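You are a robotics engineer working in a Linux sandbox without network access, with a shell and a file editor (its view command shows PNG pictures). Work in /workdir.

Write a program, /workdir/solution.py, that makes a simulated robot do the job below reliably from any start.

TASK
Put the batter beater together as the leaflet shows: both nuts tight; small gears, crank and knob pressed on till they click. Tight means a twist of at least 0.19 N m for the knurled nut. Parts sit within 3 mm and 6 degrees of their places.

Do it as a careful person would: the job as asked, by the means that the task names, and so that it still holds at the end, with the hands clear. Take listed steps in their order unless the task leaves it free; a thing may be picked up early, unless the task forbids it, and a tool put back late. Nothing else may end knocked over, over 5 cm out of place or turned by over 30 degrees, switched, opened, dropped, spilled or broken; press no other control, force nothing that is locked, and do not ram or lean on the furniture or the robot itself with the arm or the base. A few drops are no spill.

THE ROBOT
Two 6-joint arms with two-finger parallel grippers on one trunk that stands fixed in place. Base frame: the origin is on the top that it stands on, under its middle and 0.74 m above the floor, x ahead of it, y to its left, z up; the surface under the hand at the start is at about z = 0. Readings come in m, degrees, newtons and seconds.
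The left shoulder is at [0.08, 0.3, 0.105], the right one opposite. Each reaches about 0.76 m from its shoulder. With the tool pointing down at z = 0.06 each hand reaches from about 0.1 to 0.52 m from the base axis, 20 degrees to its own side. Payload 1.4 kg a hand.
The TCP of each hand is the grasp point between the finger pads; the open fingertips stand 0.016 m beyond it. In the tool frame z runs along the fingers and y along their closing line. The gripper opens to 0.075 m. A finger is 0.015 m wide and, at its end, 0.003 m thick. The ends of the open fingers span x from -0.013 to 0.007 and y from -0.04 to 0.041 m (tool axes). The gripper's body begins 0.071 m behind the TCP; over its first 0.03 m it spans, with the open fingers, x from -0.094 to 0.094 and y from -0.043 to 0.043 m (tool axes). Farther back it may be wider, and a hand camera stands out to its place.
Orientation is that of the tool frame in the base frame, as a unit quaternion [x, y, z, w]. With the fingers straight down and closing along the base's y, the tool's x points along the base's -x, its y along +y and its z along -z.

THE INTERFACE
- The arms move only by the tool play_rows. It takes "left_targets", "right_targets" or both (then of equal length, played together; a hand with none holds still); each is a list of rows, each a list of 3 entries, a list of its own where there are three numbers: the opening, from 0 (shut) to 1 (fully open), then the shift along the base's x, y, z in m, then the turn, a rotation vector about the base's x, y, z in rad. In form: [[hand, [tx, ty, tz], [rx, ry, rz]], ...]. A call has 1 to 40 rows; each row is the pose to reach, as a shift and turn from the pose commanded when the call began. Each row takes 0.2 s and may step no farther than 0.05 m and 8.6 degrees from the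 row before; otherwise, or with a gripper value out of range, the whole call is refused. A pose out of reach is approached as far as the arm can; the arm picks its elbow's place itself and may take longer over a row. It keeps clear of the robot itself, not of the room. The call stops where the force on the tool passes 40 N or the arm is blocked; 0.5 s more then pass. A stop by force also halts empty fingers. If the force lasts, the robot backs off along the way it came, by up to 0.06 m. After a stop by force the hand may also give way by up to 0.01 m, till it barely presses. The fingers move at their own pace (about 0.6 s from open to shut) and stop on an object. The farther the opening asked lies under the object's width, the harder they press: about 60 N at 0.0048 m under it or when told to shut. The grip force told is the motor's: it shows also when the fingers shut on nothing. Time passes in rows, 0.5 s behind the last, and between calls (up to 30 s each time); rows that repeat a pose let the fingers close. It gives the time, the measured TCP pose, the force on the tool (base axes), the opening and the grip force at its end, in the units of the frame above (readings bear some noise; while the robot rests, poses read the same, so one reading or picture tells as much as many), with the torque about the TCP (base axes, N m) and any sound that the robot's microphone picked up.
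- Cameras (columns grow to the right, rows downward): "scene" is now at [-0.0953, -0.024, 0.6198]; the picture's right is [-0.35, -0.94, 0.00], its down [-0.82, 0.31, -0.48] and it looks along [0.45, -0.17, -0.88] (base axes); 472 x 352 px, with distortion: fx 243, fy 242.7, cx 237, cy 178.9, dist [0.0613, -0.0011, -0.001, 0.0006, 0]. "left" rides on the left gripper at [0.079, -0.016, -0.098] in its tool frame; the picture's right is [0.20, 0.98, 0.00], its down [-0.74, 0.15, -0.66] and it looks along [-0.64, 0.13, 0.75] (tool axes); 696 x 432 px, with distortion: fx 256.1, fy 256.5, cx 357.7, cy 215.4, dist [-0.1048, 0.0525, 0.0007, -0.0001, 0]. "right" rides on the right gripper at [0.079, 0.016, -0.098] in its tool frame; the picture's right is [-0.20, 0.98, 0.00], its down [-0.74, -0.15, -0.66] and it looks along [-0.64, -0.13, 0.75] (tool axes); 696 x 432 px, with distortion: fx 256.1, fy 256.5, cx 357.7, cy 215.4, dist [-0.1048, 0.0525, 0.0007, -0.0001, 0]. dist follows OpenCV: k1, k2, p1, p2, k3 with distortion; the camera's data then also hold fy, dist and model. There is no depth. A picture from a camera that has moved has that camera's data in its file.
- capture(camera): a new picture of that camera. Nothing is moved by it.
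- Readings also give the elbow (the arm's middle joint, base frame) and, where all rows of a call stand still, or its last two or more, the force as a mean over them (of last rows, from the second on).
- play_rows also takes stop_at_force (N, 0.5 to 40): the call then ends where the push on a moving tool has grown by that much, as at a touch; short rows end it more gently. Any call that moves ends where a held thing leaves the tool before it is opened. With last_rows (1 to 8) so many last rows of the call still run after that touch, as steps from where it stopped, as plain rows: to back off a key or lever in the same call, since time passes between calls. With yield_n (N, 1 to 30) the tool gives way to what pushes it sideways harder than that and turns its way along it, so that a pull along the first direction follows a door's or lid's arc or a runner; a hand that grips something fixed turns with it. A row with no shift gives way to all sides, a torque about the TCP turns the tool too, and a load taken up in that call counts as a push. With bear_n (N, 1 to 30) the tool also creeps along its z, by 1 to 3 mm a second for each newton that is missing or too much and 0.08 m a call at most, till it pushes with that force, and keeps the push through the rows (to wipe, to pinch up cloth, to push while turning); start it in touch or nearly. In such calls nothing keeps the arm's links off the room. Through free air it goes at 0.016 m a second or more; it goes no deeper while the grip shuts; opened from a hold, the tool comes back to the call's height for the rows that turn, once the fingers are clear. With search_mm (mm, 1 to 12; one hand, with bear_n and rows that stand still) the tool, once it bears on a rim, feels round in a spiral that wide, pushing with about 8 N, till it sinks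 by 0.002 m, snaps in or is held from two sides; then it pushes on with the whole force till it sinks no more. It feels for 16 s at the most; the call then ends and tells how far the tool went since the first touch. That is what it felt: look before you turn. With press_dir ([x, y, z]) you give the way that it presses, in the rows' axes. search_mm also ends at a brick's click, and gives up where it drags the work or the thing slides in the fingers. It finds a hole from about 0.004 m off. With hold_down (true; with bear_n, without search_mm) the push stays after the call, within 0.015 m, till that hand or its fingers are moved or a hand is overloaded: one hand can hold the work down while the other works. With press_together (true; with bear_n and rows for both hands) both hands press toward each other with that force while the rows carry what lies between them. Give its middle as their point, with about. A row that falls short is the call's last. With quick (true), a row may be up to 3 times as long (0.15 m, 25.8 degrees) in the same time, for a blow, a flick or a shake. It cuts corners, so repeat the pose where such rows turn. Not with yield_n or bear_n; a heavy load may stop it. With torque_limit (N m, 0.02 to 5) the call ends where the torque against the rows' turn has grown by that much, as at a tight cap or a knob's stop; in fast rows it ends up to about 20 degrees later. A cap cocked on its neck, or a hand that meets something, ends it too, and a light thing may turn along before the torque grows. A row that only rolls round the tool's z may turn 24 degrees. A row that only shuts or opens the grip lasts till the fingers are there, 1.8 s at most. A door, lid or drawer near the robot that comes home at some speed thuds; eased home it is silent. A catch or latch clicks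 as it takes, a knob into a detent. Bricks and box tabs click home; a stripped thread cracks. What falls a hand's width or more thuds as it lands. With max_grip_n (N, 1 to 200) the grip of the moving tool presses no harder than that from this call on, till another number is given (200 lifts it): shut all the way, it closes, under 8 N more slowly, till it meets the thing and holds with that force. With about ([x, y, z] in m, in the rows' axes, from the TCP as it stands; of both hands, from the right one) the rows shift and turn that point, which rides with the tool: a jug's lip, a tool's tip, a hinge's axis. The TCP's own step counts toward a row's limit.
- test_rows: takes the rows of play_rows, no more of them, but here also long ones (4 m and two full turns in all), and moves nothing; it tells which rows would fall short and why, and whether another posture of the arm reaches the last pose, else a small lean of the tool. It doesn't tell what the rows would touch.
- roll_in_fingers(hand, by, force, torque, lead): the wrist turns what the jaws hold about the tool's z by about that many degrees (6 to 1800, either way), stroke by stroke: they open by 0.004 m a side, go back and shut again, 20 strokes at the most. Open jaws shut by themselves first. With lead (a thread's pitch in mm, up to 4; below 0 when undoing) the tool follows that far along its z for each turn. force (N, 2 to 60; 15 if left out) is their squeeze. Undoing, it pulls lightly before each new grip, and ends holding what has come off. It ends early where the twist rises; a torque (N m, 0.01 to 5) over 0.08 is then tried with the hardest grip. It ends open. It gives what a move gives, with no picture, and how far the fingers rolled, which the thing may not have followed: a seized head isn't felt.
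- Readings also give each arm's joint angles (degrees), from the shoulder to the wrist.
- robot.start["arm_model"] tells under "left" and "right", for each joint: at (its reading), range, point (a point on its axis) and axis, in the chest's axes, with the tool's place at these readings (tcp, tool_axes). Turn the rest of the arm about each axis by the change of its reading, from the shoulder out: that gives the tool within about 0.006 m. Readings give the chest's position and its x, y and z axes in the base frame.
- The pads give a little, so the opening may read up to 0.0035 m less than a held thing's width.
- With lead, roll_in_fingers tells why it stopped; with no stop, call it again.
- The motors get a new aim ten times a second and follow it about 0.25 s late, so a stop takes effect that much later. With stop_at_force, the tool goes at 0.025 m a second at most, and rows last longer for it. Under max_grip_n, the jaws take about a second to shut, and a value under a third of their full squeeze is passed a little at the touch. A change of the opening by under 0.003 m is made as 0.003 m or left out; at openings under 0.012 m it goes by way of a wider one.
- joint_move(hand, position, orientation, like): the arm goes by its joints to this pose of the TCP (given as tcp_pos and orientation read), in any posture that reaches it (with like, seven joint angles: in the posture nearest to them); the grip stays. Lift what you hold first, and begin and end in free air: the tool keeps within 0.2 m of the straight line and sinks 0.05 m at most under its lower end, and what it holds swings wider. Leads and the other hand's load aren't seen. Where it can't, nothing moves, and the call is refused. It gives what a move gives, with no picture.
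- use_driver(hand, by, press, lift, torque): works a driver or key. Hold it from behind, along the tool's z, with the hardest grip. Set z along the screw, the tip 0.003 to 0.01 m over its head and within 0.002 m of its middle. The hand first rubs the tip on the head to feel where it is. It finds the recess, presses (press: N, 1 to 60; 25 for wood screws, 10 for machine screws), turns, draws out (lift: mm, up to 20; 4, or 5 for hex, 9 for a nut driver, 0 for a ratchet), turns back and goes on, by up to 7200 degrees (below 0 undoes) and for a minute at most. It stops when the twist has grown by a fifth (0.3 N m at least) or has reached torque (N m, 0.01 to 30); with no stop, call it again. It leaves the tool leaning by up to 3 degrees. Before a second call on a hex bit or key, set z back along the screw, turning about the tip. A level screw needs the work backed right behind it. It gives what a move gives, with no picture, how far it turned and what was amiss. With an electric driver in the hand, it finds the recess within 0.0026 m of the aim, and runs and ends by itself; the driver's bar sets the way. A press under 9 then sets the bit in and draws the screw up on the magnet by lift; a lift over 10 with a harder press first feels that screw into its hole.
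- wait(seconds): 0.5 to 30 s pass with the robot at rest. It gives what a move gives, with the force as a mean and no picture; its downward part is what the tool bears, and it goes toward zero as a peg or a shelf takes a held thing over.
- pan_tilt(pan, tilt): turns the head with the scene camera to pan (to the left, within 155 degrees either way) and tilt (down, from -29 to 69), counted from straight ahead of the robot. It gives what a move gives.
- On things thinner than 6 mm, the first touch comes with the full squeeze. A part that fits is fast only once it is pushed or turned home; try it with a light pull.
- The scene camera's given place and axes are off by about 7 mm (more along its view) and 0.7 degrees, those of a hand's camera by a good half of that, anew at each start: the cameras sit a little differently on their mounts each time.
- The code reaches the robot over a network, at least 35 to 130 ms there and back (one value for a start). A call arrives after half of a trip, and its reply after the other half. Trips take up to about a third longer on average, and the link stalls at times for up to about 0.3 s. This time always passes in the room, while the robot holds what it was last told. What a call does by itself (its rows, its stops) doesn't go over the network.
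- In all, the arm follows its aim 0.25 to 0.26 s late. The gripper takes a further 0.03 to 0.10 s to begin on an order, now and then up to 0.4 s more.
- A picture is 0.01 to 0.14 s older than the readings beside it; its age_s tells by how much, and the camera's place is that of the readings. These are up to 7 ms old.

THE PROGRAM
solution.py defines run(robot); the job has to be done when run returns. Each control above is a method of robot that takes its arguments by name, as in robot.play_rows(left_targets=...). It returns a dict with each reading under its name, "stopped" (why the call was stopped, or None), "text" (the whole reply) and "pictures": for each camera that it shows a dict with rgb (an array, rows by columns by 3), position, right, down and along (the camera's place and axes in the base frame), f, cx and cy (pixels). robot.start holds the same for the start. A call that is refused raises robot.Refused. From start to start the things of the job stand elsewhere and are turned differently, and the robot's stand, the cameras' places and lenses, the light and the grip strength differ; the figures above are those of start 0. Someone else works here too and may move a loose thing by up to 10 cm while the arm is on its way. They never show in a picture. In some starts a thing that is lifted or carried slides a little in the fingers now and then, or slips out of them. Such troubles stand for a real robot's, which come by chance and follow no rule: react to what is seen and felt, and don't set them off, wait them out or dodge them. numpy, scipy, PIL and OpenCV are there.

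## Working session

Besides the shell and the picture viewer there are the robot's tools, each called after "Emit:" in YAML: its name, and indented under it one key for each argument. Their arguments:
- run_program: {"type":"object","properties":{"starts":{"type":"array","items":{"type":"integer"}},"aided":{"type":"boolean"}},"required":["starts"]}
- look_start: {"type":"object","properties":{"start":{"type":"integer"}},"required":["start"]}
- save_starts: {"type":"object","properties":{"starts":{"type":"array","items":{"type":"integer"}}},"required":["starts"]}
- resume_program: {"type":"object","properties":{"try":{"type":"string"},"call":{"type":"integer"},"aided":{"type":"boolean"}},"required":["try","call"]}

Start 0 reads:
time_s: 0.0
left_tcp_pos: [0.3986, 0.2948, 0.1161]
left_orientation: [-0.002, 1.0, -0.005, -0.003]
left_contact_force: [0.4, 0.1, 0.0]
left_moment: [-0.07, -0.01, -0.02]
left_finger_gap: 0.0749
left_grip_force: 0.1
left_joint angles: [0.5, 25.0, 0.0, 76.0, 79.2, 89.4, 0.7]
left_elbow: [0.1922, 0.2991, 0.344]
right_tcp_pos: [0.1906, -0.6286, 0.1177]
right_orientation: [0.002, 1.0, -0.003, 0.003]
right_contact_force: [-0.4, 0.0, -0.1]
right_moment: [0.01, 0.01, 0.01]
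right_finger_gap: 0.0749
right_grip_force: 0.1
right_joint angles: [-62.1, 21.9, 0.0, 80.0, 77.7, 89.9, -61.9]
right_elbow: [0.115, -0.405, 0.3501]
chest position: [0.0001, 0.0001, 0.1051]
chest axes: [[1.0, 0.0, 0.0], [0.0, 1.0, 0.0], [0.0, 0.0, 1.0]]
head pan, tilt: [-20.4, 61.4]
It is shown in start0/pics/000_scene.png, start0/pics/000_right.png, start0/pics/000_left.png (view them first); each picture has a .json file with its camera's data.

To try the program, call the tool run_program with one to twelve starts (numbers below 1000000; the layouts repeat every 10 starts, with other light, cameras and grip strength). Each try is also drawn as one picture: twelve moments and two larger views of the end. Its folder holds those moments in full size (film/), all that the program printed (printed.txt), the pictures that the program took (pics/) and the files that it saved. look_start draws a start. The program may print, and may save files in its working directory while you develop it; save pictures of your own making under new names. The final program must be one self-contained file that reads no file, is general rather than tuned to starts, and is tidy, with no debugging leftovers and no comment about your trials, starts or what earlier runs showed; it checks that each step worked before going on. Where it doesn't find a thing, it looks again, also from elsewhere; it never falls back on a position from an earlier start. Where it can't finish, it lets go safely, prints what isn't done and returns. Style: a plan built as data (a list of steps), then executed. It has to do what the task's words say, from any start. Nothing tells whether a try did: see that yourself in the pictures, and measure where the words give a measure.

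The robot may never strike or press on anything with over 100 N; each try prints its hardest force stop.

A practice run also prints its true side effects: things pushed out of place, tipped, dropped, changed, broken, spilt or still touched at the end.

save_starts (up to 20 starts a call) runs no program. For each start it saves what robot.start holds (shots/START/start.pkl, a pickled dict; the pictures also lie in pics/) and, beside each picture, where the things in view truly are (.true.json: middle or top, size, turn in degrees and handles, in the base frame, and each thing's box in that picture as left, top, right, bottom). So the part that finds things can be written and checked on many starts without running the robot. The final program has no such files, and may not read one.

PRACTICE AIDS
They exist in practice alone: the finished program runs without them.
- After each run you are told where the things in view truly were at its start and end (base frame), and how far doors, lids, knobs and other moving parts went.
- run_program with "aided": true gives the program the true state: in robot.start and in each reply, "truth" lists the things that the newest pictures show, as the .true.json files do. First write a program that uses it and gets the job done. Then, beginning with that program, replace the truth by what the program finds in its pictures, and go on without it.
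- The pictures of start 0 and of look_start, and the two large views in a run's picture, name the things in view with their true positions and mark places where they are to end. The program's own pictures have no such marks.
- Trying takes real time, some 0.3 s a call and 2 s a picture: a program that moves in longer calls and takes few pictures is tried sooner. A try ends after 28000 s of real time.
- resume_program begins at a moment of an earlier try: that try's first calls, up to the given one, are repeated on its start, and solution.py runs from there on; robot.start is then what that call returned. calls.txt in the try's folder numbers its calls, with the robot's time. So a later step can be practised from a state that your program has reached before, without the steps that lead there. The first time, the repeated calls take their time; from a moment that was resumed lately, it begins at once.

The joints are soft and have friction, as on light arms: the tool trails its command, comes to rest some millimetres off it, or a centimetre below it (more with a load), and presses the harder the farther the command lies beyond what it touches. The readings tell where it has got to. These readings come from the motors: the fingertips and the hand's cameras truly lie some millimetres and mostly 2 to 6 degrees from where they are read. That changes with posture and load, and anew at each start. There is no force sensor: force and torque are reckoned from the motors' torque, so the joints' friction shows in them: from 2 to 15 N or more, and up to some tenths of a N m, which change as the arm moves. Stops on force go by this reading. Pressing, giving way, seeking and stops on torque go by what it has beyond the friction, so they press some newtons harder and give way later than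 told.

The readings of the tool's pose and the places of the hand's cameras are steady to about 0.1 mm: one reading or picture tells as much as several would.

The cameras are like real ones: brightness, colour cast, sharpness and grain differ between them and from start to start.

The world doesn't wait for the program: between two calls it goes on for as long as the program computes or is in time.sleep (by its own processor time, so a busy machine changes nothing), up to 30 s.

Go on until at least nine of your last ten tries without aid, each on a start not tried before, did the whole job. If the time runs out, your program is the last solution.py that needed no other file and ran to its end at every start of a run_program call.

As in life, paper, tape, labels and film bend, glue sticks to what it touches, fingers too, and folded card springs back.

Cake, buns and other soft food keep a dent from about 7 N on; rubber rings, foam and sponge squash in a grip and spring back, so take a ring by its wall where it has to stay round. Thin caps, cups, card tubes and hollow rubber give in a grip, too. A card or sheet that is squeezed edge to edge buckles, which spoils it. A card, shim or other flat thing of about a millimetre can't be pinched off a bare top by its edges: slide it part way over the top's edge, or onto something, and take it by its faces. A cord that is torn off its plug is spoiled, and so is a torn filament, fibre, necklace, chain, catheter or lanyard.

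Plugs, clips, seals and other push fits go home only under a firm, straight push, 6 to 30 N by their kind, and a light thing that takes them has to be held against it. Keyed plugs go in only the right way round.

```bash
cd /workdir; ls -laR . | head -50; nproc; free -g
```

```text
.:
total 16
drwxr-xr-x  4 agent agent 4096 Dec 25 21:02 .
drwxr-xr-x 22 root  root  4096 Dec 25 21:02 ..
drwxr-xr-x  2 agent agent 4096 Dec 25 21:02 pics
drwxr-xr-x  3 agent agent 4096 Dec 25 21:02 start0

./pics:
total 8
drwxr-xr-x 2 agent agent 4096 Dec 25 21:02 .
drwxr-xr-x 4 agent agent 4096 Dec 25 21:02 ..

./start0:
total 12
drwxr-xr-x 3 agent agent 4096 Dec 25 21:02 .
drwxr-xr-x 4 agent agent 4096 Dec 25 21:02 ..
drwxr-xr-x 2 agent agent 4096 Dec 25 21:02 pics

./start0/pics:
total 1036
drwxr-xr-x 2 agent agent   4096 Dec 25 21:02 .
drwxr-xr-x 3 agent agent   4096 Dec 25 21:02 ..
-rw-r--r-- 1 agent agent    275 Jan  1  1970 000_left.json
-rw-r--r-- 1 agent agent 334304 Jan  1  1970 000_left.png
-rw-r--r-- 1 agent agent    276 Jan  1  1970 000_right.json
-rw-r--r-- 1 agent agent 432338 Jan  1  1970 000_right.png
-rw-r--r-- 1 agent agent    274 Jan  1  1970 000_scene.json
-rw-r--r-- 1 agent agent 268802 Jan  1  1970 000_scene.png
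2
               total        used        free      shared  buff/cache   available
Mem:               3           0           3           0           0           3
Swap:              0           0           0
```

View /workdir/start0/pics/000_scene.png

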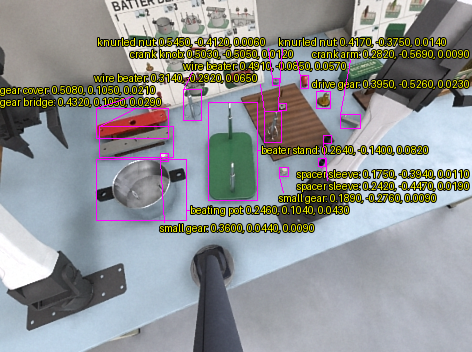

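View /workdir/start0/pics/000_right.png

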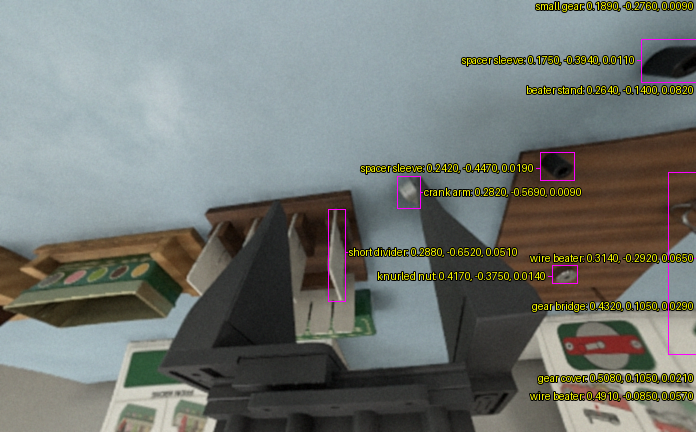

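View /workdir/start0/pics/000_left.png

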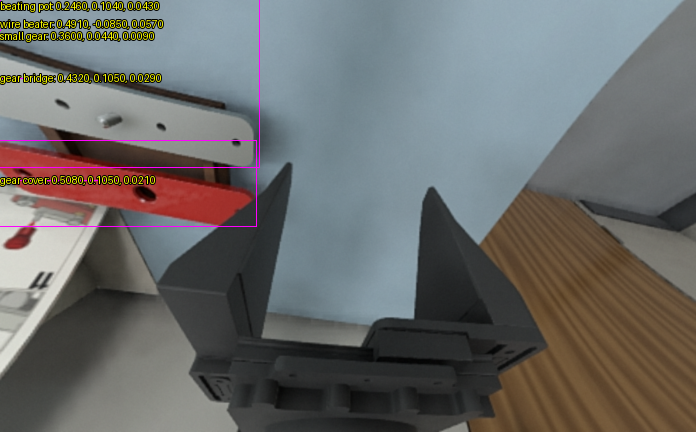

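Emit:
save_starts:
  starts: [0,1,2,3,4,5,6,7,8,9]

```text
shots/0: start.pkl, pics/000_scene.true.json, pics/000_right.true.json, pics/000_left.true.json
shots/1: start.pkl, pics/000_scene.true.json, pics/000_right.true.json, pics/000_left.true.json
shots/2: start.pkl, pics/000_scene.true.json, pics/000_right.true.json, pics/000_left.true.json
shots/3: start.pkl, pics/000_scene.true.json, pics/000_right.true.json, pics/000_left.true.json
shots/4: start.pkl, pics/000_scene.true.json, pics/000_right.true.json, pics/000_left.true.json
shots/5: start.pkl, pics/000_scene.true.json, pics/000_right.true.json, pics/000_left.true.json
shots/6: start.pkl, pics/000_scene.true.json, pics/000_right.true.json, pics/000_left.true.json
shots/7: start.pkl, pics/000_scene.true.json, pics/000_right.true.json, pics/000_left.true.json
shots/8: start.pkl, pics/000_scene.true.json, pics/000_right.true.json, pics/000_left.true.json
shots/9: start.pkl, pics/000_scene.true.json, pics/000_right.true.json, pics/000_left.true.json
```

```bash
cd /workdir; cat start0/pics/*.json; python3 -c "import cv2, scipy, numpy, PIL; print(cv2.__version__, scipy.__version__, numpy.__version__, PIL.__version__)"; python3 --version; pip list 2>/dev/null; which gcc g++ cc
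```

```text
{"position": [0.3216, 0.2789, 0.2147], "right": [-0.205, 0.9787, -0.009], "down": [0.7414, 0.1613, 0.6515], "along": [0.639, 0.1269, -0.7587], "f": 256.1, "cx": 357.7, "cy": 215.4, "fy": 256.5, "dist": [-0.1048, 0.0525, 0.0007, -0.0001, 0], "model": "radial", "age_s": 0.088}{"position": [0.112, -0.612, 0.215], "right": [0.2073, 0.9783, -0.0027], "down": [0.7345, -0.1538, 0.6609], "along": [0.6461, -0.139, -0.7504], "f": 256.1, "cx": 357.7, "cy": 215.4, "fy": 256.5, "dist": [-0.1048, 0.0525, 0.0007, -0.0001, 0], "model": "radial", "age_s": 0.064}{"position": [-0.0953, -0.024, 0.6198], "right": [-0.3479, -0.9375, 0.0], "down": [-0.823, 0.3054, -0.479], "along": [0.449, -0.1666, -0.8778], "f": 243.0, "cx": 237.0, "cy": 178.9, "fy": 242.7, "dist": [0.0613, -0.0011, -0.001, 0.0006, 0], "model": "radial", "age_s": 0.09}4.12.0 1.16.1 2.3.5 12.3.0
Python 3.13.15which: no gcc in (/usr/local/sbin:/usr/local/bin:/usr/sbin:/usr/bin:/sbin:/bin)
which: no g++ in (/usr/local/sbin:/usr/local/bin:/usr/sbin:/usr/bin:/sbin:/bin)
which: no cc in (/usr/local/sbin:/usr/local/bin:/usr/sbin:/usr/bin:/sbin:/bin)
```

```bash
cd /workdir; ls -la shots/0 shots/0/pics; cat shots/0/pics/000_scene.true.json; echo; python3 -c "
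import pickle
d=pickle.load(open('shots/0/start.pkl','rb'))
for k,v in d.items():
    if k=='pictures':
        for c,p in v.items(): print(c,{a:(b if a!='rgb' else b.shape) for a,b in p.items()})
    else: print(k,':',v)
"
```

```text
shots/0:
total 2268
drwxr-xr-x  3 agent agent    4096 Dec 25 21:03 .
drwxr-xr-x 12 agent agent    4096 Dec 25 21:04 ..
drwxr-xr-x  2 agent agent    4096 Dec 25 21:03 pics
-rw-r--r--  1 agent agent 2307552 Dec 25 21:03 start.pkl

shots/0/pics:
total 1048
drwxr-xr-x 2 agent agent   4096 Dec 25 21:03 .
drwxr-xr-x 3 agent agent   4096 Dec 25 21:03 ..
-rw-r--r-- 1 agent agent    275 Jan  1  1970 000_left.json
-rw-r--r-- 1 agent agent 344773 Jan  1  1970 000_left.png
-rw-r--r-- 1 agent agent   2474 Jan  1  1970 000_left.true.json
-rw-r--r-- 1 agent agent    276 Jan  1  1970 000_right.json
-rw-r--r-- 1 agent agent 431541 Jan  1  1970 000_right.png
-rw-r--r-- 1 agent agent   2645 Jan  1  1970 000_right.true.json
-rw-r--r-- 1 agent agent    274 Jan  1  1970 000_scene.json
-rw-r--r-- 1 agent agent 256521 Jan  1  1970 000_scene.png
-rw-r--r-- 1 agent agent   2746 Jan  1  1970 000_scene.true.json
{"time_s": 0.0, "things": [{"name": "beater stand", "centre": [0.264, -0.14, 0.082], "size": [0.23, 0.135, 0.164], "yaw": -18.0, "tilt": 0, "foot_top_z": [0.0, 0.164], "box": [208, 102, 257, 200]}, {"name": "beating pot", "centre": [0.246, 0.104, 0.043], "size": [0.215, 0.134, 0.085], "yaw": -92.0, "tilt": 0, "foot_top_z": [0.0, 0.085], "box": [96, 159, 186, 220]}, {"name": "gear bridge", "centre": [0.432, 0.105, 0.029], "size": [0.212, 0.044, 0.023], "yaw": -90.0, "tilt": 0, "foot_top_z": [0.017, 0.04], "box": [99, 126, 173, 157]}, {"name": "drive gear", "centre": [0.395, -0.526, 0.023], "size": [0.045, 0.045, 0.045], "yaw": -6.0, "tilt": 0, "foot_top_z": [0.0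, 0.045], "box": [316, 91, 330, 108]}, {"name": "gear cover", "centre": [0.508, 0.105, 0.021], "size": [0.212, 0.05, 0.008], "yaw": -90.0, "tilt": 0, "foot_top_z": [0.017, 0.025], "box": [96, 108, 168, 138]}, {"name": "wire beater", "centre": [0.314, -0.292, 0.065], "size": [0.042, 0.042, 0.114], "yaw": 141.0, "tilt": 0, "foot_top_z": [0.008, 0.122], "box": [264, 111, 281, 142]}, {"name": "spacer sleeve", "centre": [0.175, -0.394, 0.011], "size": [0.015, 0.015, 0.021], "yaw": -179.0, "tilt": 0, "foot_top_z": [0.0, 0.021], "box": [318, 158, 326, 166]}, {"name": "wire beater", "centre": [0.491, -0.085, 0.057], "size": [0.042, 0.042, 0.114], "yaw": 42.0, "tilt": 0, "foot_top_z": [0.0, 0.114], "box": [183, 89, 201, 120]}, {"name": "spacer sleeve", "centre": [0.242, -0.447, 0.019], "size": [0.015, 0.015, 0.021], "yaw": 54.0, "tilt": 0, "foot_top_z": [0.008, 0.029], "box": [323, 135, 331, 143]}, {"name": "crank arm", "centre": [0.282, -0.569, 0.009], "size": [0.077, 0.021, 0.03], "yaw": 34.0, "tilt": 90, "foot_top_z": [-0.004, 0.022], "box": [340, 114, 360, 128]}, {"name": "crank knob", "centre": [0.503, -0.505, 0.012], "size": [0.025, 0.025, 0.039], "yaw": -98.0, "tilt": 83, "foot_top_z": [-0.008, 0.031], "box": [300, 75, 308, 88]}, {"name": "small gear", "centre": [0.36, 0.044, 0.009], "size": [0.024, 0.024, 0.018], "yaw": 173.0, "tilt": 0, "foot_top_z": [0.0, 0.019], "box": [160, 153, 168, 161]}, {"name": "knurled nut", "centre": [0.417, -0.375, 0.014], "size": [0.024, 0.024, 0.012], "yaw": -174.0, "tilt": 0, "foot_top_z": [0.008, 0.02], "box": [278, 103, 286, 110]}, {"name": "small gear", "centre": [0.189, -0.276, 0.009], "size": [0.024, 0.024, 0.018], "yaw": 15.0, "tilt": 0, "foot_top_z": [0.0, 0.019], "box": [279, 167, 288, 176]}, {"name": "knurled nut", "centre": [0.545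, -0.412, 0.006], "size": [0.024, 0.024, 0.012], "yaw": -141.0, "tilt": 0, "foot_top_z": [0.0, 0.012], "box": [272, 78, 279, 85]}, {"name": "short divider", "centre": [0.288, -0.652, 0.051], "size": [0.049, 0.002, 0.077], "yaw": 0.0, "tilt": 0, "foot_top_z": [0.012, 0.089]}]}
stopped : None
text : time_s: 0.0
left_tcp_pos: [0.3986, 0.2948, 0.1161]
left_orientation: [-0.002, 1.0, -0.005, -0.003]
left_contact_force: [0.4, 0.1, 0.0]
left_moment: [-0.07, -0.01, -0.02]
left_finger_gap: 0.0749
left_grip_force: 0.1
left_joint angles: [0.5, 25.0, 0.0, 76.0, 79.2, 89.4, 0.7]
left_elbow: [0.1922, 0.2991, 0.344]
right_tcp_pos: [0.1906, -0.6286, 0.1177]
right_orientation: [0.002, 1.0, -0.003, 0.003]
right_contact_force: [-0.4, 0.0, -0.1]
right_moment: [0.01, 0.01, 0.01]
right_finger_gap: 0.0749
right_grip_force: 0.1
right_joint angles: [-62.1, 21.9, 0.0, 80.0, 77.7, 89.9, -61.9]
right_elbow: [0.115, -0.405, 0.3501]
chest position: [0.0001, 0.0001, 0.1051]
chest axes: [[1.0, 0.0, 0.0], [0.0, 1.0, 0.0], [0.0, 0.0, 1.0]]
head pan, tilt: [-20.4, 61.4]
time_s : 0.0
left_tcp_pos : [0.3986, 0.2948, 0.1161]
left_orientation : [-0.002, 1.0, -0.005, -0.003]
left_contact_force : [0.4, 0.1, 0.0]
left_moment : [-0.07, -0.01, -0.02]
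left_finger_gap : 0.0749
left_grip_force : 0.1
left_joint angles : [0.5, 25.0, 0.0, 76.0, 79.2, 89.4, 0.7]
left_elbow : [0.1922, 0.2991, 0.344]
right_tcp_pos : [0.1906, -0.6286, 0.1177]
right_orientation : [0.002, 1.0, -0.003, 0.003]
right_contact_force : [-0.4, 0.0, -0.1]
right_moment : [0.01, 0.01, 0.01]
right_finger_gap : 0.0749
right_grip_force : 0.1
right_joint angles : [-62.1, 21.9, 0.0, 80.0, 77.7, 89.9, -61.9]
right_elbow : [0.115, -0.405, 0.3501]
chest position : [0.0001, 0.0001, 0.1051]
chest axes : [[1.0, 0.0, 0.0], [0.0, 1.0, 0.0], [0.0, 0.0, 1.0]]
head pan, tilt : [-20.4, 61.4]
scene {'position': array([-0.0953, -0.024 ,  0.6198]), 'right': array([-0.3479, -0.9375,  0.    ]), 'down': array([-0.823 ,  0.3054, -0.479 ]), 'along': array([ 0.449 , -0.1666, -0.8778]), 'f': 243.0, 'cx': 237.0, 'cy': 178.9, 'fy': 242.7, 'dist': array([ 0.0613, -0.0011, -0.001 ,  0.0006,  0.    ]), 'model': 'radial', 'age_s': 0.09, 'rgb': (352, 472, 3)}
right {'position': array([ 0.112, -0.612,  0.215]), 'right': array([ 0.2073,  0.9783, -0.0027]), 'down': array([ 0.7345, -0.1538,  0.6609]), 'along': array([ 0.6461, -0.139 , -0.7504]), 'f': 256.1, 'cx': 357.7, 'cy': 215.4, 'fy': 256.5, 'dist': array([-1.048e-01,  5.250e-02,  7.000e-04, -1.000e-04,  0.000e+00]), 'model': 'radial', 'age_s': 0.064, 'rgb': (432, 696, 3)}
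left {'position': array([0.3216, 0.2789, 0.2147]), 'right': array([-0.205 ,  0.9787, -0.009 ]), 'down': array([0.7414, 0.1613, 0.6515]), 'along': array([ 0.639 ,  0.1269, -0.7587]), 'f': 256.1, 'cx': 357.7, 'cy': 215.4, 'fy': 256.5, 'dist': array([-1.048e-01,  5.250e-02,  7.000e-04, -1.000e-04,  0.000e+00]), 'model': 'radial', 'age_s': 0.088, 'rgb': (432, 696, 3)}
arm_model : {'left': {'at': [0.5, 25.03, 0.0, 75.98, 79.23, 89.4, 0.67], 'range': [[-148.0, 173.0], [-88.0, 118.0], [0.0, 0.0], [2.0, 175.0], [-88.0, 88.0], [2.0, 178.0], [-118.0, 118.0]], 'point': [[0.06, 0.3, -0.0409], [0.08, 0.2998, 0.0], [0.08, 0.2998, 0.0], [0.1917, 0.2988, 0.2392], [0.4437, 0.2967, 0.2513], [0.4828, 0.2963, 0.1771], [0.4432, 0.2963, 0.142]], 'axis': [[0.0, 0.0, -1.0], [0.0087, 1.0, 0.0], [0.0, 0.0, 0.0], [0.0087, 1.0, 0.0], [0.0087, 1.0, 0.0], [1.0, -0.0087, -0.0044], [0.0045, 0.0104, 0.9999]], 'slides': [False, False, False, False, False, False, False], 'tcp': [0.3986, 0.2948, 0.0112], 'tool_axes': [[-1.0, -0.003, 0.0045], [-0.003, 0.9999, -0.0104], [-0.0045, -0.0104, -0.9999]]}, 'right': {'at': [-62.11, 21.91, 0.0, 79.97, 77.74, 89.87, -61.88], 'range': [[-148.0, 173.0], [-88.0, 118.0], [0.0, 0.0], [2.0, 175.0], [-88.0, 88.0], [2.0, 178.0], [-118.0, 118.0]], 'point': [[0.06, -0.3, -0.0409], [0.0694, -0.3177, 0.0], [0.0694, -0.3177, 0.0], [0.1155, -0.4048, 0.245], [0.2334, -0.6276, 0.2532], [0.2521, -0.6629, 0.1795], [0.2338, -0.6282, 0.1439]], 'axis': [[0.0, 0.0, 1.0], [0.8839, 0.4677, 0.0], [0.0, 0.0, 0.0], [0.8839, 0.4677, 0.0], [0.8839, 0.4677, 0.0], [-0.4677, 0.8839, -0.0064], [0.005, -0.0046, -1.0]], 'slides': [False, False, False, False, False, False, False], 'tcp': [0.1904, -0.6286, 0.0127], 'tool_axes': [[-1.0, 0.0041, -0.005], [0.0041, 1.0, -0.0046], [0.005, -0.0046, -1.0]]}}
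```

```bash
cd /workdir; mkdir -p v; python3 -c "
import cv2,numpy as np
ims=[cv2.imread(f'shots/{i}/pics/000_scene.png') for i in range(10)]
cv2.imwrite('v/s0.png',cv2.resize(ims[0],None,fx=3,fy=3,interpolation=cv2.INTER_CUBIC))
for k in range(0,10,4):
    g=[cv2.resize(i,None,fx=2,fy=2,interpolation=cv2.INTER_CUBIC) for i in ims[k:k+4]]
    while len(g)<4: g.append(g[0]*0)
    cv2.imwrite(f'v/grid{k}.png',np.vstack([np.hstack(g[:2]),np.hstack(g[2:])]))
"
python3 -c "
import json
for i in range(10):
    print('---',i)
    seen={}
    for c in ['scene','left','right']:
        for t in json.load(open(f'shots/{i}/pics/000_{c}.true.json'))['things']:
            seen[(t['name'],tuple(t['centre']))]=t
    for k,t in sorted(seen.items()): print(t['name'],t['centre'],t['size'],t['yaw'],t['tilt'],t['foot_top_z'], {a:b for a,b in t.items() if a not in ('name','centre','size','yaw','tilt','foot_top_z','box')} or '')
"
```

```text
--- 0
beater stand [0.264, -0.14, 0.082] [0.23, 0.135, 0.164] -18.0 0 [0.0, 0.164] 
beating pot [0.246, 0.104, 0.043] [0.215, 0.134, 0.085] -92.0 0 [0.0, 0.085] 
crank arm [0.282, -0.569, 0.009] [0.077, 0.021, 0.03] 34.0 90 [-0.004, 0.022] 
crank knob [0.503, -0.505, 0.012] [0.025, 0.025, 0.039] -98.0 83 [-0.008, 0.031] 
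drive gear [0.395, -0.526, 0.023] [0.045, 0.045, 0.045] -6.0 0 [0.0, 0.045] 
gear bridge [0.432, 0.105, 0.029] [0.212, 0.044, 0.023] -90.0 0 [0.017, 0.04] 
gear cover [0.508, 0.105, 0.021] [0.212, 0.05, 0.008] -90.0 0 [0.017, 0.025] 
knurled nut [0.417, -0.375, 0.014] [0.024, 0.024, 0.012] -174.0 0 [0.008, 0.02] 
knurled nut [0.545, -0.412, 0.006] [0.024, 0.024, 0.012] -141.0 0 [0.0, 0.012] 
short divider [0.288, -0.652, 0.051] [0.049, 0.002, 0.077] 0.0 0 [0.012, 0.089] 
small gear [0.189, -0.276, 0.009] [0.024, 0.024, 0.018] 15.0 0 [0.0, 0.019] 
small gear [0.36, 0.044, 0.009] [0.024, 0.024, 0.018] 173.0 0 [0.0, 0.019] 
spacer sleeve [0.175, -0.394, 0.011] [0.015, 0.015, 0.021] -179.0 0 [0.0, 0.021] 
spacer sleeve [0.242, -0.447, 0.019] [0.015, 0.015, 0.021] 54.0 0 [0.008, 0.029] 
wire beater [0.314, -0.292, 0.065] [0.042, 0.042, 0.114] 141.0 0 [0.008, 0.122] 
wire beater [0.491, -0.085, 0.057] [0.042, 0.042, 0.114] 42.0 0 [0.0, 0.114] 
--- 1
beater stand [0.319, -0.069, 0.082] [0.23, 0.135, 0.164] -88.0 0 [0.0, 0.164] 
beating pot [0.271, 0.236, 0.043] [0.215, 0.134, 0.085] -119.0 0 [0.0, 0.085] 
crank arm [0.299, -0.283, 0.017] [0.077, 0.021, 0.03] 18.0 90 [0.004, 0.03] 
crank knob [0.273, -0.392, 0.02] [0.025, 0.025, 0.039] 3.0 82 [0.004, 0.035] 
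drive gear [0.488, -0.143, 0.023] [0.045, 0.045, 0.045] -82.0 0 [0.0, 0.045] 
gear bridge [0.432, 0.155, 0.029] [0.212, 0.044, 0.023] -90.0 0 [0.017, 0.04] 
gear cover [0.508, 0.155, 0.021] [0.212, 0.05, 0.008] -90.0 0 [0.017, 0.025] 
knurled nut [0.202, -0.364, 0.006] [0.024, 0.024, 0.012] 43.0 0 [0.0, 0.012] 
knurled nut [0.431, -0.487, 0.006] [0.024, 0.024, 0.012] 161.0 0 [0.0, 0.012] 
short divider [0.288, -0.602, 0.051] [0.049, 0.002, 0.077] 0.0 0 [0.012, 0.089] 
small gear [0.154, -0.032, 0.009] [0.024, 0.024, 0.018] -40.0 0 [0.0, 0.019] 
small gear [0.193, -0.224, 0.009] [0.024, 0.024, 0.018] 82.0 0 [0.0, 0.019] 
spacer sleeve [0.461, -0.022, 0.011] [0.015, 0.015, 0.021] 178.0 0 [0.0, 0.021] 
spacer sleeve [0.496, -0.01, 0.011] [0.015, 0.015, 0.021] -13.0 0 [0.0, 0.021] 
wire beater [0.359, -0.479, 0.057] [0.042, 0.042, 0.114] -35.0 0 [0.0, 0.114] 
wire beater [0.49, -0.48, 0.057] [0.042, 0.042, 0.114] -90.0 0 [0.0, 0.114] 
--- 2
beater stand [0.309, -0.079, 0.082] [0.23, 0.135, 0.164] -90.0 0 [0.0, 0.164] 
beating pot [0.246, 0.171, 0.043] [0.215, 0.134, 0.085] -11.0 0 [0.0, 0.085] 
crank arm [0.355, -0.443, 0.017] [0.077, 0.021, 0.03] 124.0 90 [0.004, 0.03] 
crank knob [0.246, -0.444, 0.02] [0.025, 0.025, 0.039] 147.0 82 [0.004, 0.035] 
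drive gear [0.441, -0.222, 0.023] [0.045, 0.045, 0.045] -166.0 0 [0.0, 0.045] 
gear bridge [0.432, 0.105, 0.029] [0.212, 0.044, 0.023] -90.0 0 [0.017, 0.04] 
gear cover [0.508, 0.105, 0.021] [0.212, 0.05, 0.008] -90.0 0 [0.017, 0.025] 
knurled nut [0.157, -0.315, 0.006] [0.024, 0.024, 0.012] 172.0 0 [0.0, 0.012] 
knurled nut [0.186, -0.017, 0.006] [0.024, 0.024, 0.012] 168.0 0 [0.0, 0.012] 
short divider [0.288, -0.652, 0.051] [0.049, 0.002, 0.077] 0.0 0 [0.012, 0.089] 
small gear [0.387, -0.298, 0.017] [0.024, 0.024, 0.018] 93.0 0 [0.008, 0.027] 
small gear [0.538, -0.465, 0.009] [0.024, 0.024, 0.018] 103.0 0 [0.0, 0.019] 
spacer sleeve [0.293, -0.525, 0.011] [0.015, 0.015, 0.021] 84.0 0 [0.0, 0.021] 
spacer sleeve [0.43, -0.474, 0.019] [0.015, 0.015, 0.021] -136.0 0 [0.008, 0.029] 
wire beater [0.449, -0.139, 0.057] [0.042, 0.042, 0.114] -89.0 0 [0.0, 0.114] 
wire beater [0.457, -0.058, 0.057] [0.042, 0.042, 0.114] -38.0 0 [0.0, 0.114] 
--- 3
beater parts board [0.373, -0.268, 0.018] [0.21, 0.28, 0.036] -90.0 0 [0.0, 0.036] 
beater stand [0.214, 0.025, 0.082] [0.23, 0.135, 0.164] 14.0 0 [0.0, 0.164] 
beating pot [0.263, 0.284, 0.043] [0.215, 0.134, 0.085] 103.0 0 [0.0, 0.085] 
crank arm [0.219, -0.437, 0.009] [0.077, 0.021, 0.03] 29.0 90 [-0.004, 0.022] 
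crank knob [0.175, -0.249, 0.012] [0.025, 0.025, 0.039] -72.0 82 [-0.004, 0.027] 
drive gear [0.575, -0.344, 0.023] [0.045, 0.045, 0.045] 75.0 0 [0.0, 0.045] 
gear bridge [0.432, 0.205, 0.029] [0.212, 0.044, 0.023] -90.0 0 [0.017, 0.04] 
gear cover [0.508, 0.205, 0.021] [0.212, 0.05, 0.008] -90.0 0 [0.017, 0.025] 
knurled nut [0.412, -0.329, 0.014] [0.024, 0.024, 0.012] -76.0 0 [0.008, 0.02] 
knurled nut [0.487, -0.051, 0.006] [0.024, 0.024, 0.012] 0.0 0 [0.0, 0.012] 
small gear [0.366, -0.36, 0.017] [0.024, 0.024, 0.018] 57.0 0 [0.008, 0.027] 
small gear [0.428, -0.372, 0.017] [0.024, 0.024, 0.018] 21.0 0 [0.008, 0.027] 
spacer sleeve [0.122, -0.256, 0.011] [0.015, 0.015, 0.021] -73.0 0 [0.0, 0.021] 
spacer sleeve [0.409, 0.018, 0.011] [0.015, 0.015, 0.021] 77.0 0 [0.0, 0.021] 
wire beater [0.149, -0.119, 0.057] [0.042, 0.042, 0.114] -126.0 0 [0.0, 0.114] 
wire beater [0.319, -0.173, 0.065] [0.042, 0.042, 0.114] -34.0 0 [0.008, 0.122] 
--- 4
beater stand [0.199, 0.12, 0.082] [0.23, 0.135, 0.164] 174.0 0 [0.0, 0.164] 
beating pot [0.26, 0.44, 0.043] [0.215, 0.134, 0.085] -102.0 0 [0.0, 0.085] 
crank arm [0.284, -0.166, 0.017] [0.077, 0.021, 0.03] -60.0 90 [0.004, 0.03] 
crank knob [0.416, 0.022, 0.012] [0.025, 0.025, 0.039] 115.0 82 [-0.004, 0.027] 
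drive gear [0.42, -0.234, 0.028] [0.045, 0.045, 0.045] -175.0 17 [-0.001, 0.057] 
gear bridge [0.328, 0.252, 0.012] [0.212, 0.044, 0.023] 177.0 0 [0.0, 0.023] 
gear cover [0.508, 0.355, 0.021] [0.212, 0.05, 0.008] -90.0 0 [0.017, 0.025] 
knurled nut [0.079, -0.035, 0.006] [0.024, 0.024, 0.012] 53.0 0 [0.0, 0.012] 
knurled nut [0.487, 0.026, 0.006] [0.024, 0.024, 0.012] -28.0 0 [0.0, 0.012] 
plate rest [0.47, 0.355, 0.009] [0.15, 0.12, 0.017] -90.0 0 [0.0, 0.017] 
small gear [0.17, -0.32, 0.009] [0.024, 0.024, 0.018] 105.0 0 [0.0, 0.019] 
small gear [0.502, -0.118, 0.017] [0.024, 0.024, 0.018] 147.0 0 [0.008, 0.027] 
spacer sleeve [0.129, -0.02, 0.011] [0.015, 0.015, 0.021] 79.0 0 [0.0, 0.021] 
spacer sleeve [0.481, -0.209, 0.019] [0.015, 0.015, 0.021] 131.0 0 [0.008, 0.029] 
wire beater [0.487, 0.095, 0.057] [0.042, 0.042, 0.114] -156.0 0 [0.0, 0.114] 
wire beater [0.592, -0.194, 0.057] [0.042, 0.042, 0.114] -84.0 0 [0.0, 0.114] 
--- 5
beater parts board [0.373, -0.318, 0.018] [0.21, 0.28, 0.036] -90.0 0 [0.0, 0.036] 
beater stand [0.216, -0.121, 0.082] [0.23, 0.135, 0.164] -2.0 0 [0.0, 0.164] 
beating pot [0.261, 0.251, 0.043] [0.215, 0.134, 0.085] -72.0 0 [0.0, 0.085] 
crank arm [0.503, -0.052, 0.009] [0.077, 0.021, 0.03] 50.0 90 [-0.004, 0.022] 
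crank knob [0.492, -0.238, 0.019] [0.025, 0.025, 0.039] 40.0 82 [0.004, 0.035] 
drive gear [0.426, -0.222, 0.031] [0.045, 0.045, 0.045] 80.0 0 [0.008, 0.053] 
gear bridge [0.307, 0.04, 0.012] [0.212, 0.044, 0.023] -11.0 0 [0.0, 0.023] 
gear cover [0.478, 0.176, 0.021] [0.212, 0.05, 0.008] -86.0 0 [0.017, 0.025] 
knurled nut [0.364, -0.227, 0.014] [0.024, 0.024, 0.012] -72.0 0 [0.008, 0.02] 
knurled nut [0.443, -0.421, 0.014] [0.024, 0.024, 0.012] -60.0 0 [0.008, 0.02] 
small gear [0.374, -0.127, 0.009] [0.024, 0.024, 0.018] 24.0 0 [0.0, 0.019] 
small gear [0.509, -0.177, 0.009] [0.024, 0.024, 0.018] 73.0 0 [0.0, 0.019] 
spacer sleeve [0.236, -0.385, 0.019] [0.015, 0.015, 0.021] -79.0 0 [0.008, 0.029] 
spacer sleeve [0.426, -0.159, 0.011] [0.015, 0.015, 0.021] 132.0 0 [0.0, 0.021] 
wire beater [0.236, -0.463, 0.057] [0.042, 0.042, 0.114] 85.0 0 [0.0, 0.114] 
wire beater [0.621, -0.355, 0.015] [0.042, 0.042, 0.114] 28.0 103 [-0.018, 0.048] 
--- 6
beater parts board [0.373, -0.368, 0.018] [0.21, 0.28, 0.036] -90.0 0 [0.0, 0.036] 
beater stand [0.268, -0.064, 0.082] [0.23, 0.135, 0.164] 70.0 0 [0.0, 0.164] 
beating pot [0.253, 0.203, 0.043] [0.215, 0.134, 0.085] -99.0 0 [0.0, 0.085] 
crank arm [0.466, -0.107, 0.009] [0.077, 0.021, 0.03] 163.0 90 [-0.004, 0.022] 
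crank knob [0.483, -0.444, 0.02] [0.025, 0.025, 0.039] 5.0 82 [0.004, 0.035] 
drive gear [0.438, -0.18, 0.023] [0.045, 0.045, 0.045] -29.0 0 [0.0, 0.045] 
gear bridge [0.43, 0.157, 0.028] [0.212, 0.044, 0.023] 90.0 9 [0.0, 0.056] 
gear cover [0.496, 0.081, 0.021] [0.212, 0.05, 0.008] -94.0 0 [0.017, 0.025] 
knurled nut [0.274, -0.554, 0.006] [0.024, 0.024, 0.012] -132.0 0 [0.0, 0.012] 
knurled nut [0.488, -0.382, 0.014] [0.024, 0.024, 0.012] -179.0 0 [0.008, 0.02] 
plate rest [0.458, 0.083, 0.009] [0.15, 0.12, 0.017] -94.0 0 [0.0, 0.017] 
small gear [0.38, -0.275, 0.017] [0.024, 0.024, 0.018] 157.0 0 [0.008, 0.027] 
spacer sleeve [0.256, -0.489, 0.008] [0.015, 0.015, 0.021] 5.0 90 [-0.003, 0.018] 
spacer sleeve [0.521, -0.155, 0.011] [0.015, 0.015, 0.021] -165.0 0 [0.0, 0.021] 
wire beater [0.399, -0.335, 0.065] [0.042, 0.042, 0.114] 38.0 0 [0.008, 0.122] 
wire beater [0.465, -0.577, 0.015] [0.042, 0.042, 0.114] -169.0 103 [-0.018, 0.048] 
--- 7
beater stand [0.324, 0.128, 0.082] [0.23, 0.135, 0.164] -88.0 0 [0.0, 0.164] 
beating pot [0.279, 0.458, 0.043] [0.215, 0.134, 0.085] -62.0 0 [0.0, 0.085] 
crank arm [0.139, 0.127, 0.009] [0.077, 0.021, 0.03] 154.0 90 [-0.004, 0.022] 
crank knob [0.295, -0.229, 0.017] [0.025, 0.025, 0.039] -118.0 63 [-0.008, 0.041] 
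drive gear [0.145, 0.042, 0.023] [0.045, 0.045, 0.045] 47.0 0 [0.0, 0.045] 
gear bridge [0.432, 0.355, 0.029] [0.212, 0.044, 0.023] -90.0 0 [0.017, 0.04] 
gear cover [0.508, 0.355, 0.021] [0.212, 0.05, 0.008] -90.0 0 [0.017, 0.025] 
knurled nut [0.123, -0.117, 0.006] [0.024, 0.024, 0.012] -168.0 0 [0.0, 0.012] 
knurled nut [0.434, 0.216, 0.006] [0.024, 0.024, 0.012] 7.0 0 [0.0, 0.012] 
plate rest [0.47, 0.355, 0.009] [0.15, 0.12, 0.017] -90.0 0 [0.0, 0.017] 
small gear [0.219, 0.025, 0.009] [0.024, 0.024, 0.018] -66.0 0 [0.0, 0.019] 
small gear [0.414, -0.272, 0.009] [0.024, 0.024, 0.018] -120.0 0 [0.0, 0.019] 
spacer sleeve [0.178, -0.24, 0.011] [0.015, 0.015, 0.021] 51.0 0 [0.0, 0.021] 
spacer sleeve [0.469, -0.214, 0.019] [0.015, 0.015, 0.021] -16.0 0 [0.008, 0.029] 
wire beater [0.301, -0.145, 0.065] [0.042, 0.042, 0.114] 110.0 0 [0.008, 0.122] 
wire beater [0.457, -0.03, 0.065] [0.042, 0.042, 0.114] -117.0 0 [0.008, 0.122] 
--- 8
beater stand [0.318, 0.24, 0.082] [0.23, 0.135, 0.164] -90.0 0 [0.0, 0.164] 
beating pot [0.218, 0.493, 0.043] [0.215, 0.134, 0.085] 148.0 0 [0.0, 0.085] 
crank arm [0.187, -0.175, 0.009] [0.077, 0.021, 0.03] 76.0 90 [-0.004, 0.022] 
crank knob [0.36, 0.108, 0.012] [0.025, 0.025, 0.039] 73.0 83 [-0.008, 0.031] 
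drive gear [0.15, 0.033, 0.023] [0.045, 0.045, 0.045] -37.0 0 [0.0, 0.045] 
gear bridge [0.432, 0.455, 0.029] [0.212, 0.044, 0.023] -90.0 0 [0.017, 0.04] 
gear cover [0.508, 0.455, 0.021] [0.212, 0.05, 0.008] -90.0 0 [0.017, 0.025] 
knurled nut [0.3, 0.002, 0.014] [0.024, 0.024, 0.012] -39.0 0 [0.008, 0.02] 
knurled nut [0.615, -0.079, 0.006] [0.024, 0.024, 0.012] -55.0 0 [0.0, 0.012] 
long divider [0.373, -0.365, 0.051] [0.13, 0.002, 0.077] -90.0 0 [0.012, 0.089] 
small gear [0.297, -0.199, 0.009] [0.024, 0.024, 0.018] -94.0 0 [0.0, 0.019] 
small gear [0.474, -0.178, 0.009] [0.024, 0.024, 0.018] -46.0 0 [0.0, 0.019] 
spacer sleeve [0.205, 0.321, 0.011] [0.015, 0.015, 0.021] -13.0 0 [0.0, 0.021] 
spacer sleeve [0.214, 0.259, 0.011] [0.015, 0.015, 0.021] 162.0 0 [0.0, 0.021] 
wire beater [0.457, 0.275, 0.057] [0.042, 0.042, 0.114] 69.0 0 [0.0, 0.114] 
wire beater [0.459, 0.166, 0.057] [0.042, 0.042, 0.114] 8.0 0 [0.0, 0.114] 
--- 9
beater stand [0.322, 0.138, 0.082] [0.23, 0.135, 0.164] -93.0 0 [0.0, 0.164] 
beating pot [0.247, 0.387, 0.043] [0.215, 0.134, 0.085] 19.0 0 [0.0, 0.085] 
crank arm [0.143, -0.112, 0.009] [0.077, 0.021, 0.03] 150.0 90 [-0.004, 0.022] 
crank knob [0.503, -0.126, 0.02] [0.025, 0.025, 0.039] 27.0 82 [0.004, 0.035] 
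drive gear [0.146, 0.117, 0.023] [0.045, 0.045, 0.045] 90.0 0 [0.0, 0.045] 
gear bridge [0.432, 0.355, 0.029] [0.212, 0.044, 0.023] -90.0 0 [0.017, 0.04] 
gear cover [0.508, 0.355, 0.021] [0.212, 0.05, 0.008] -90.0 0 [0.017, 0.025] 
knurled nut [0.207, 0.096, 0.006] [0.024, 0.024, 0.012] 0.0 0 [0.0, 0.012] 
knurled nut [0.399, -0.22, 0.014] [0.024, 0.024, 0.012] -78.0 0 [0.008, 0.02] 
plate rest [0.47, 0.355, 0.009] [0.15, 0.12, 0.017] -90.0 0 [0.0, 0.017] 
small gear [0.411, -0.159, 0.017] [0.024, 0.024, 0.018] -80.0 0 [0.008, 0.027] 
small gear [0.484, 0.137, 0.009] [0.024, 0.024, 0.018] -18.0 0 [0.0, 0.019] 
spacer sleeve [0.34, -0.166, 0.019] [0.015, 0.015, 0.021] 63.0 0 [0.008, 0.029] 
spacer sleeve [0.439, 0.076, 0.011] [0.015, 0.015, 0.021] 23.0 0 [0.0, 0.021] 
wire beater [0.099, 0.045, 0.057] [0.042, 0.042, 0.114] -109.0 0 [0.0, 0.114] 
wire beater [0.24, -0.16, 0.065] [0.042, 0.042, 0.114] -12.0 0 [0.008, 0.122] 
```

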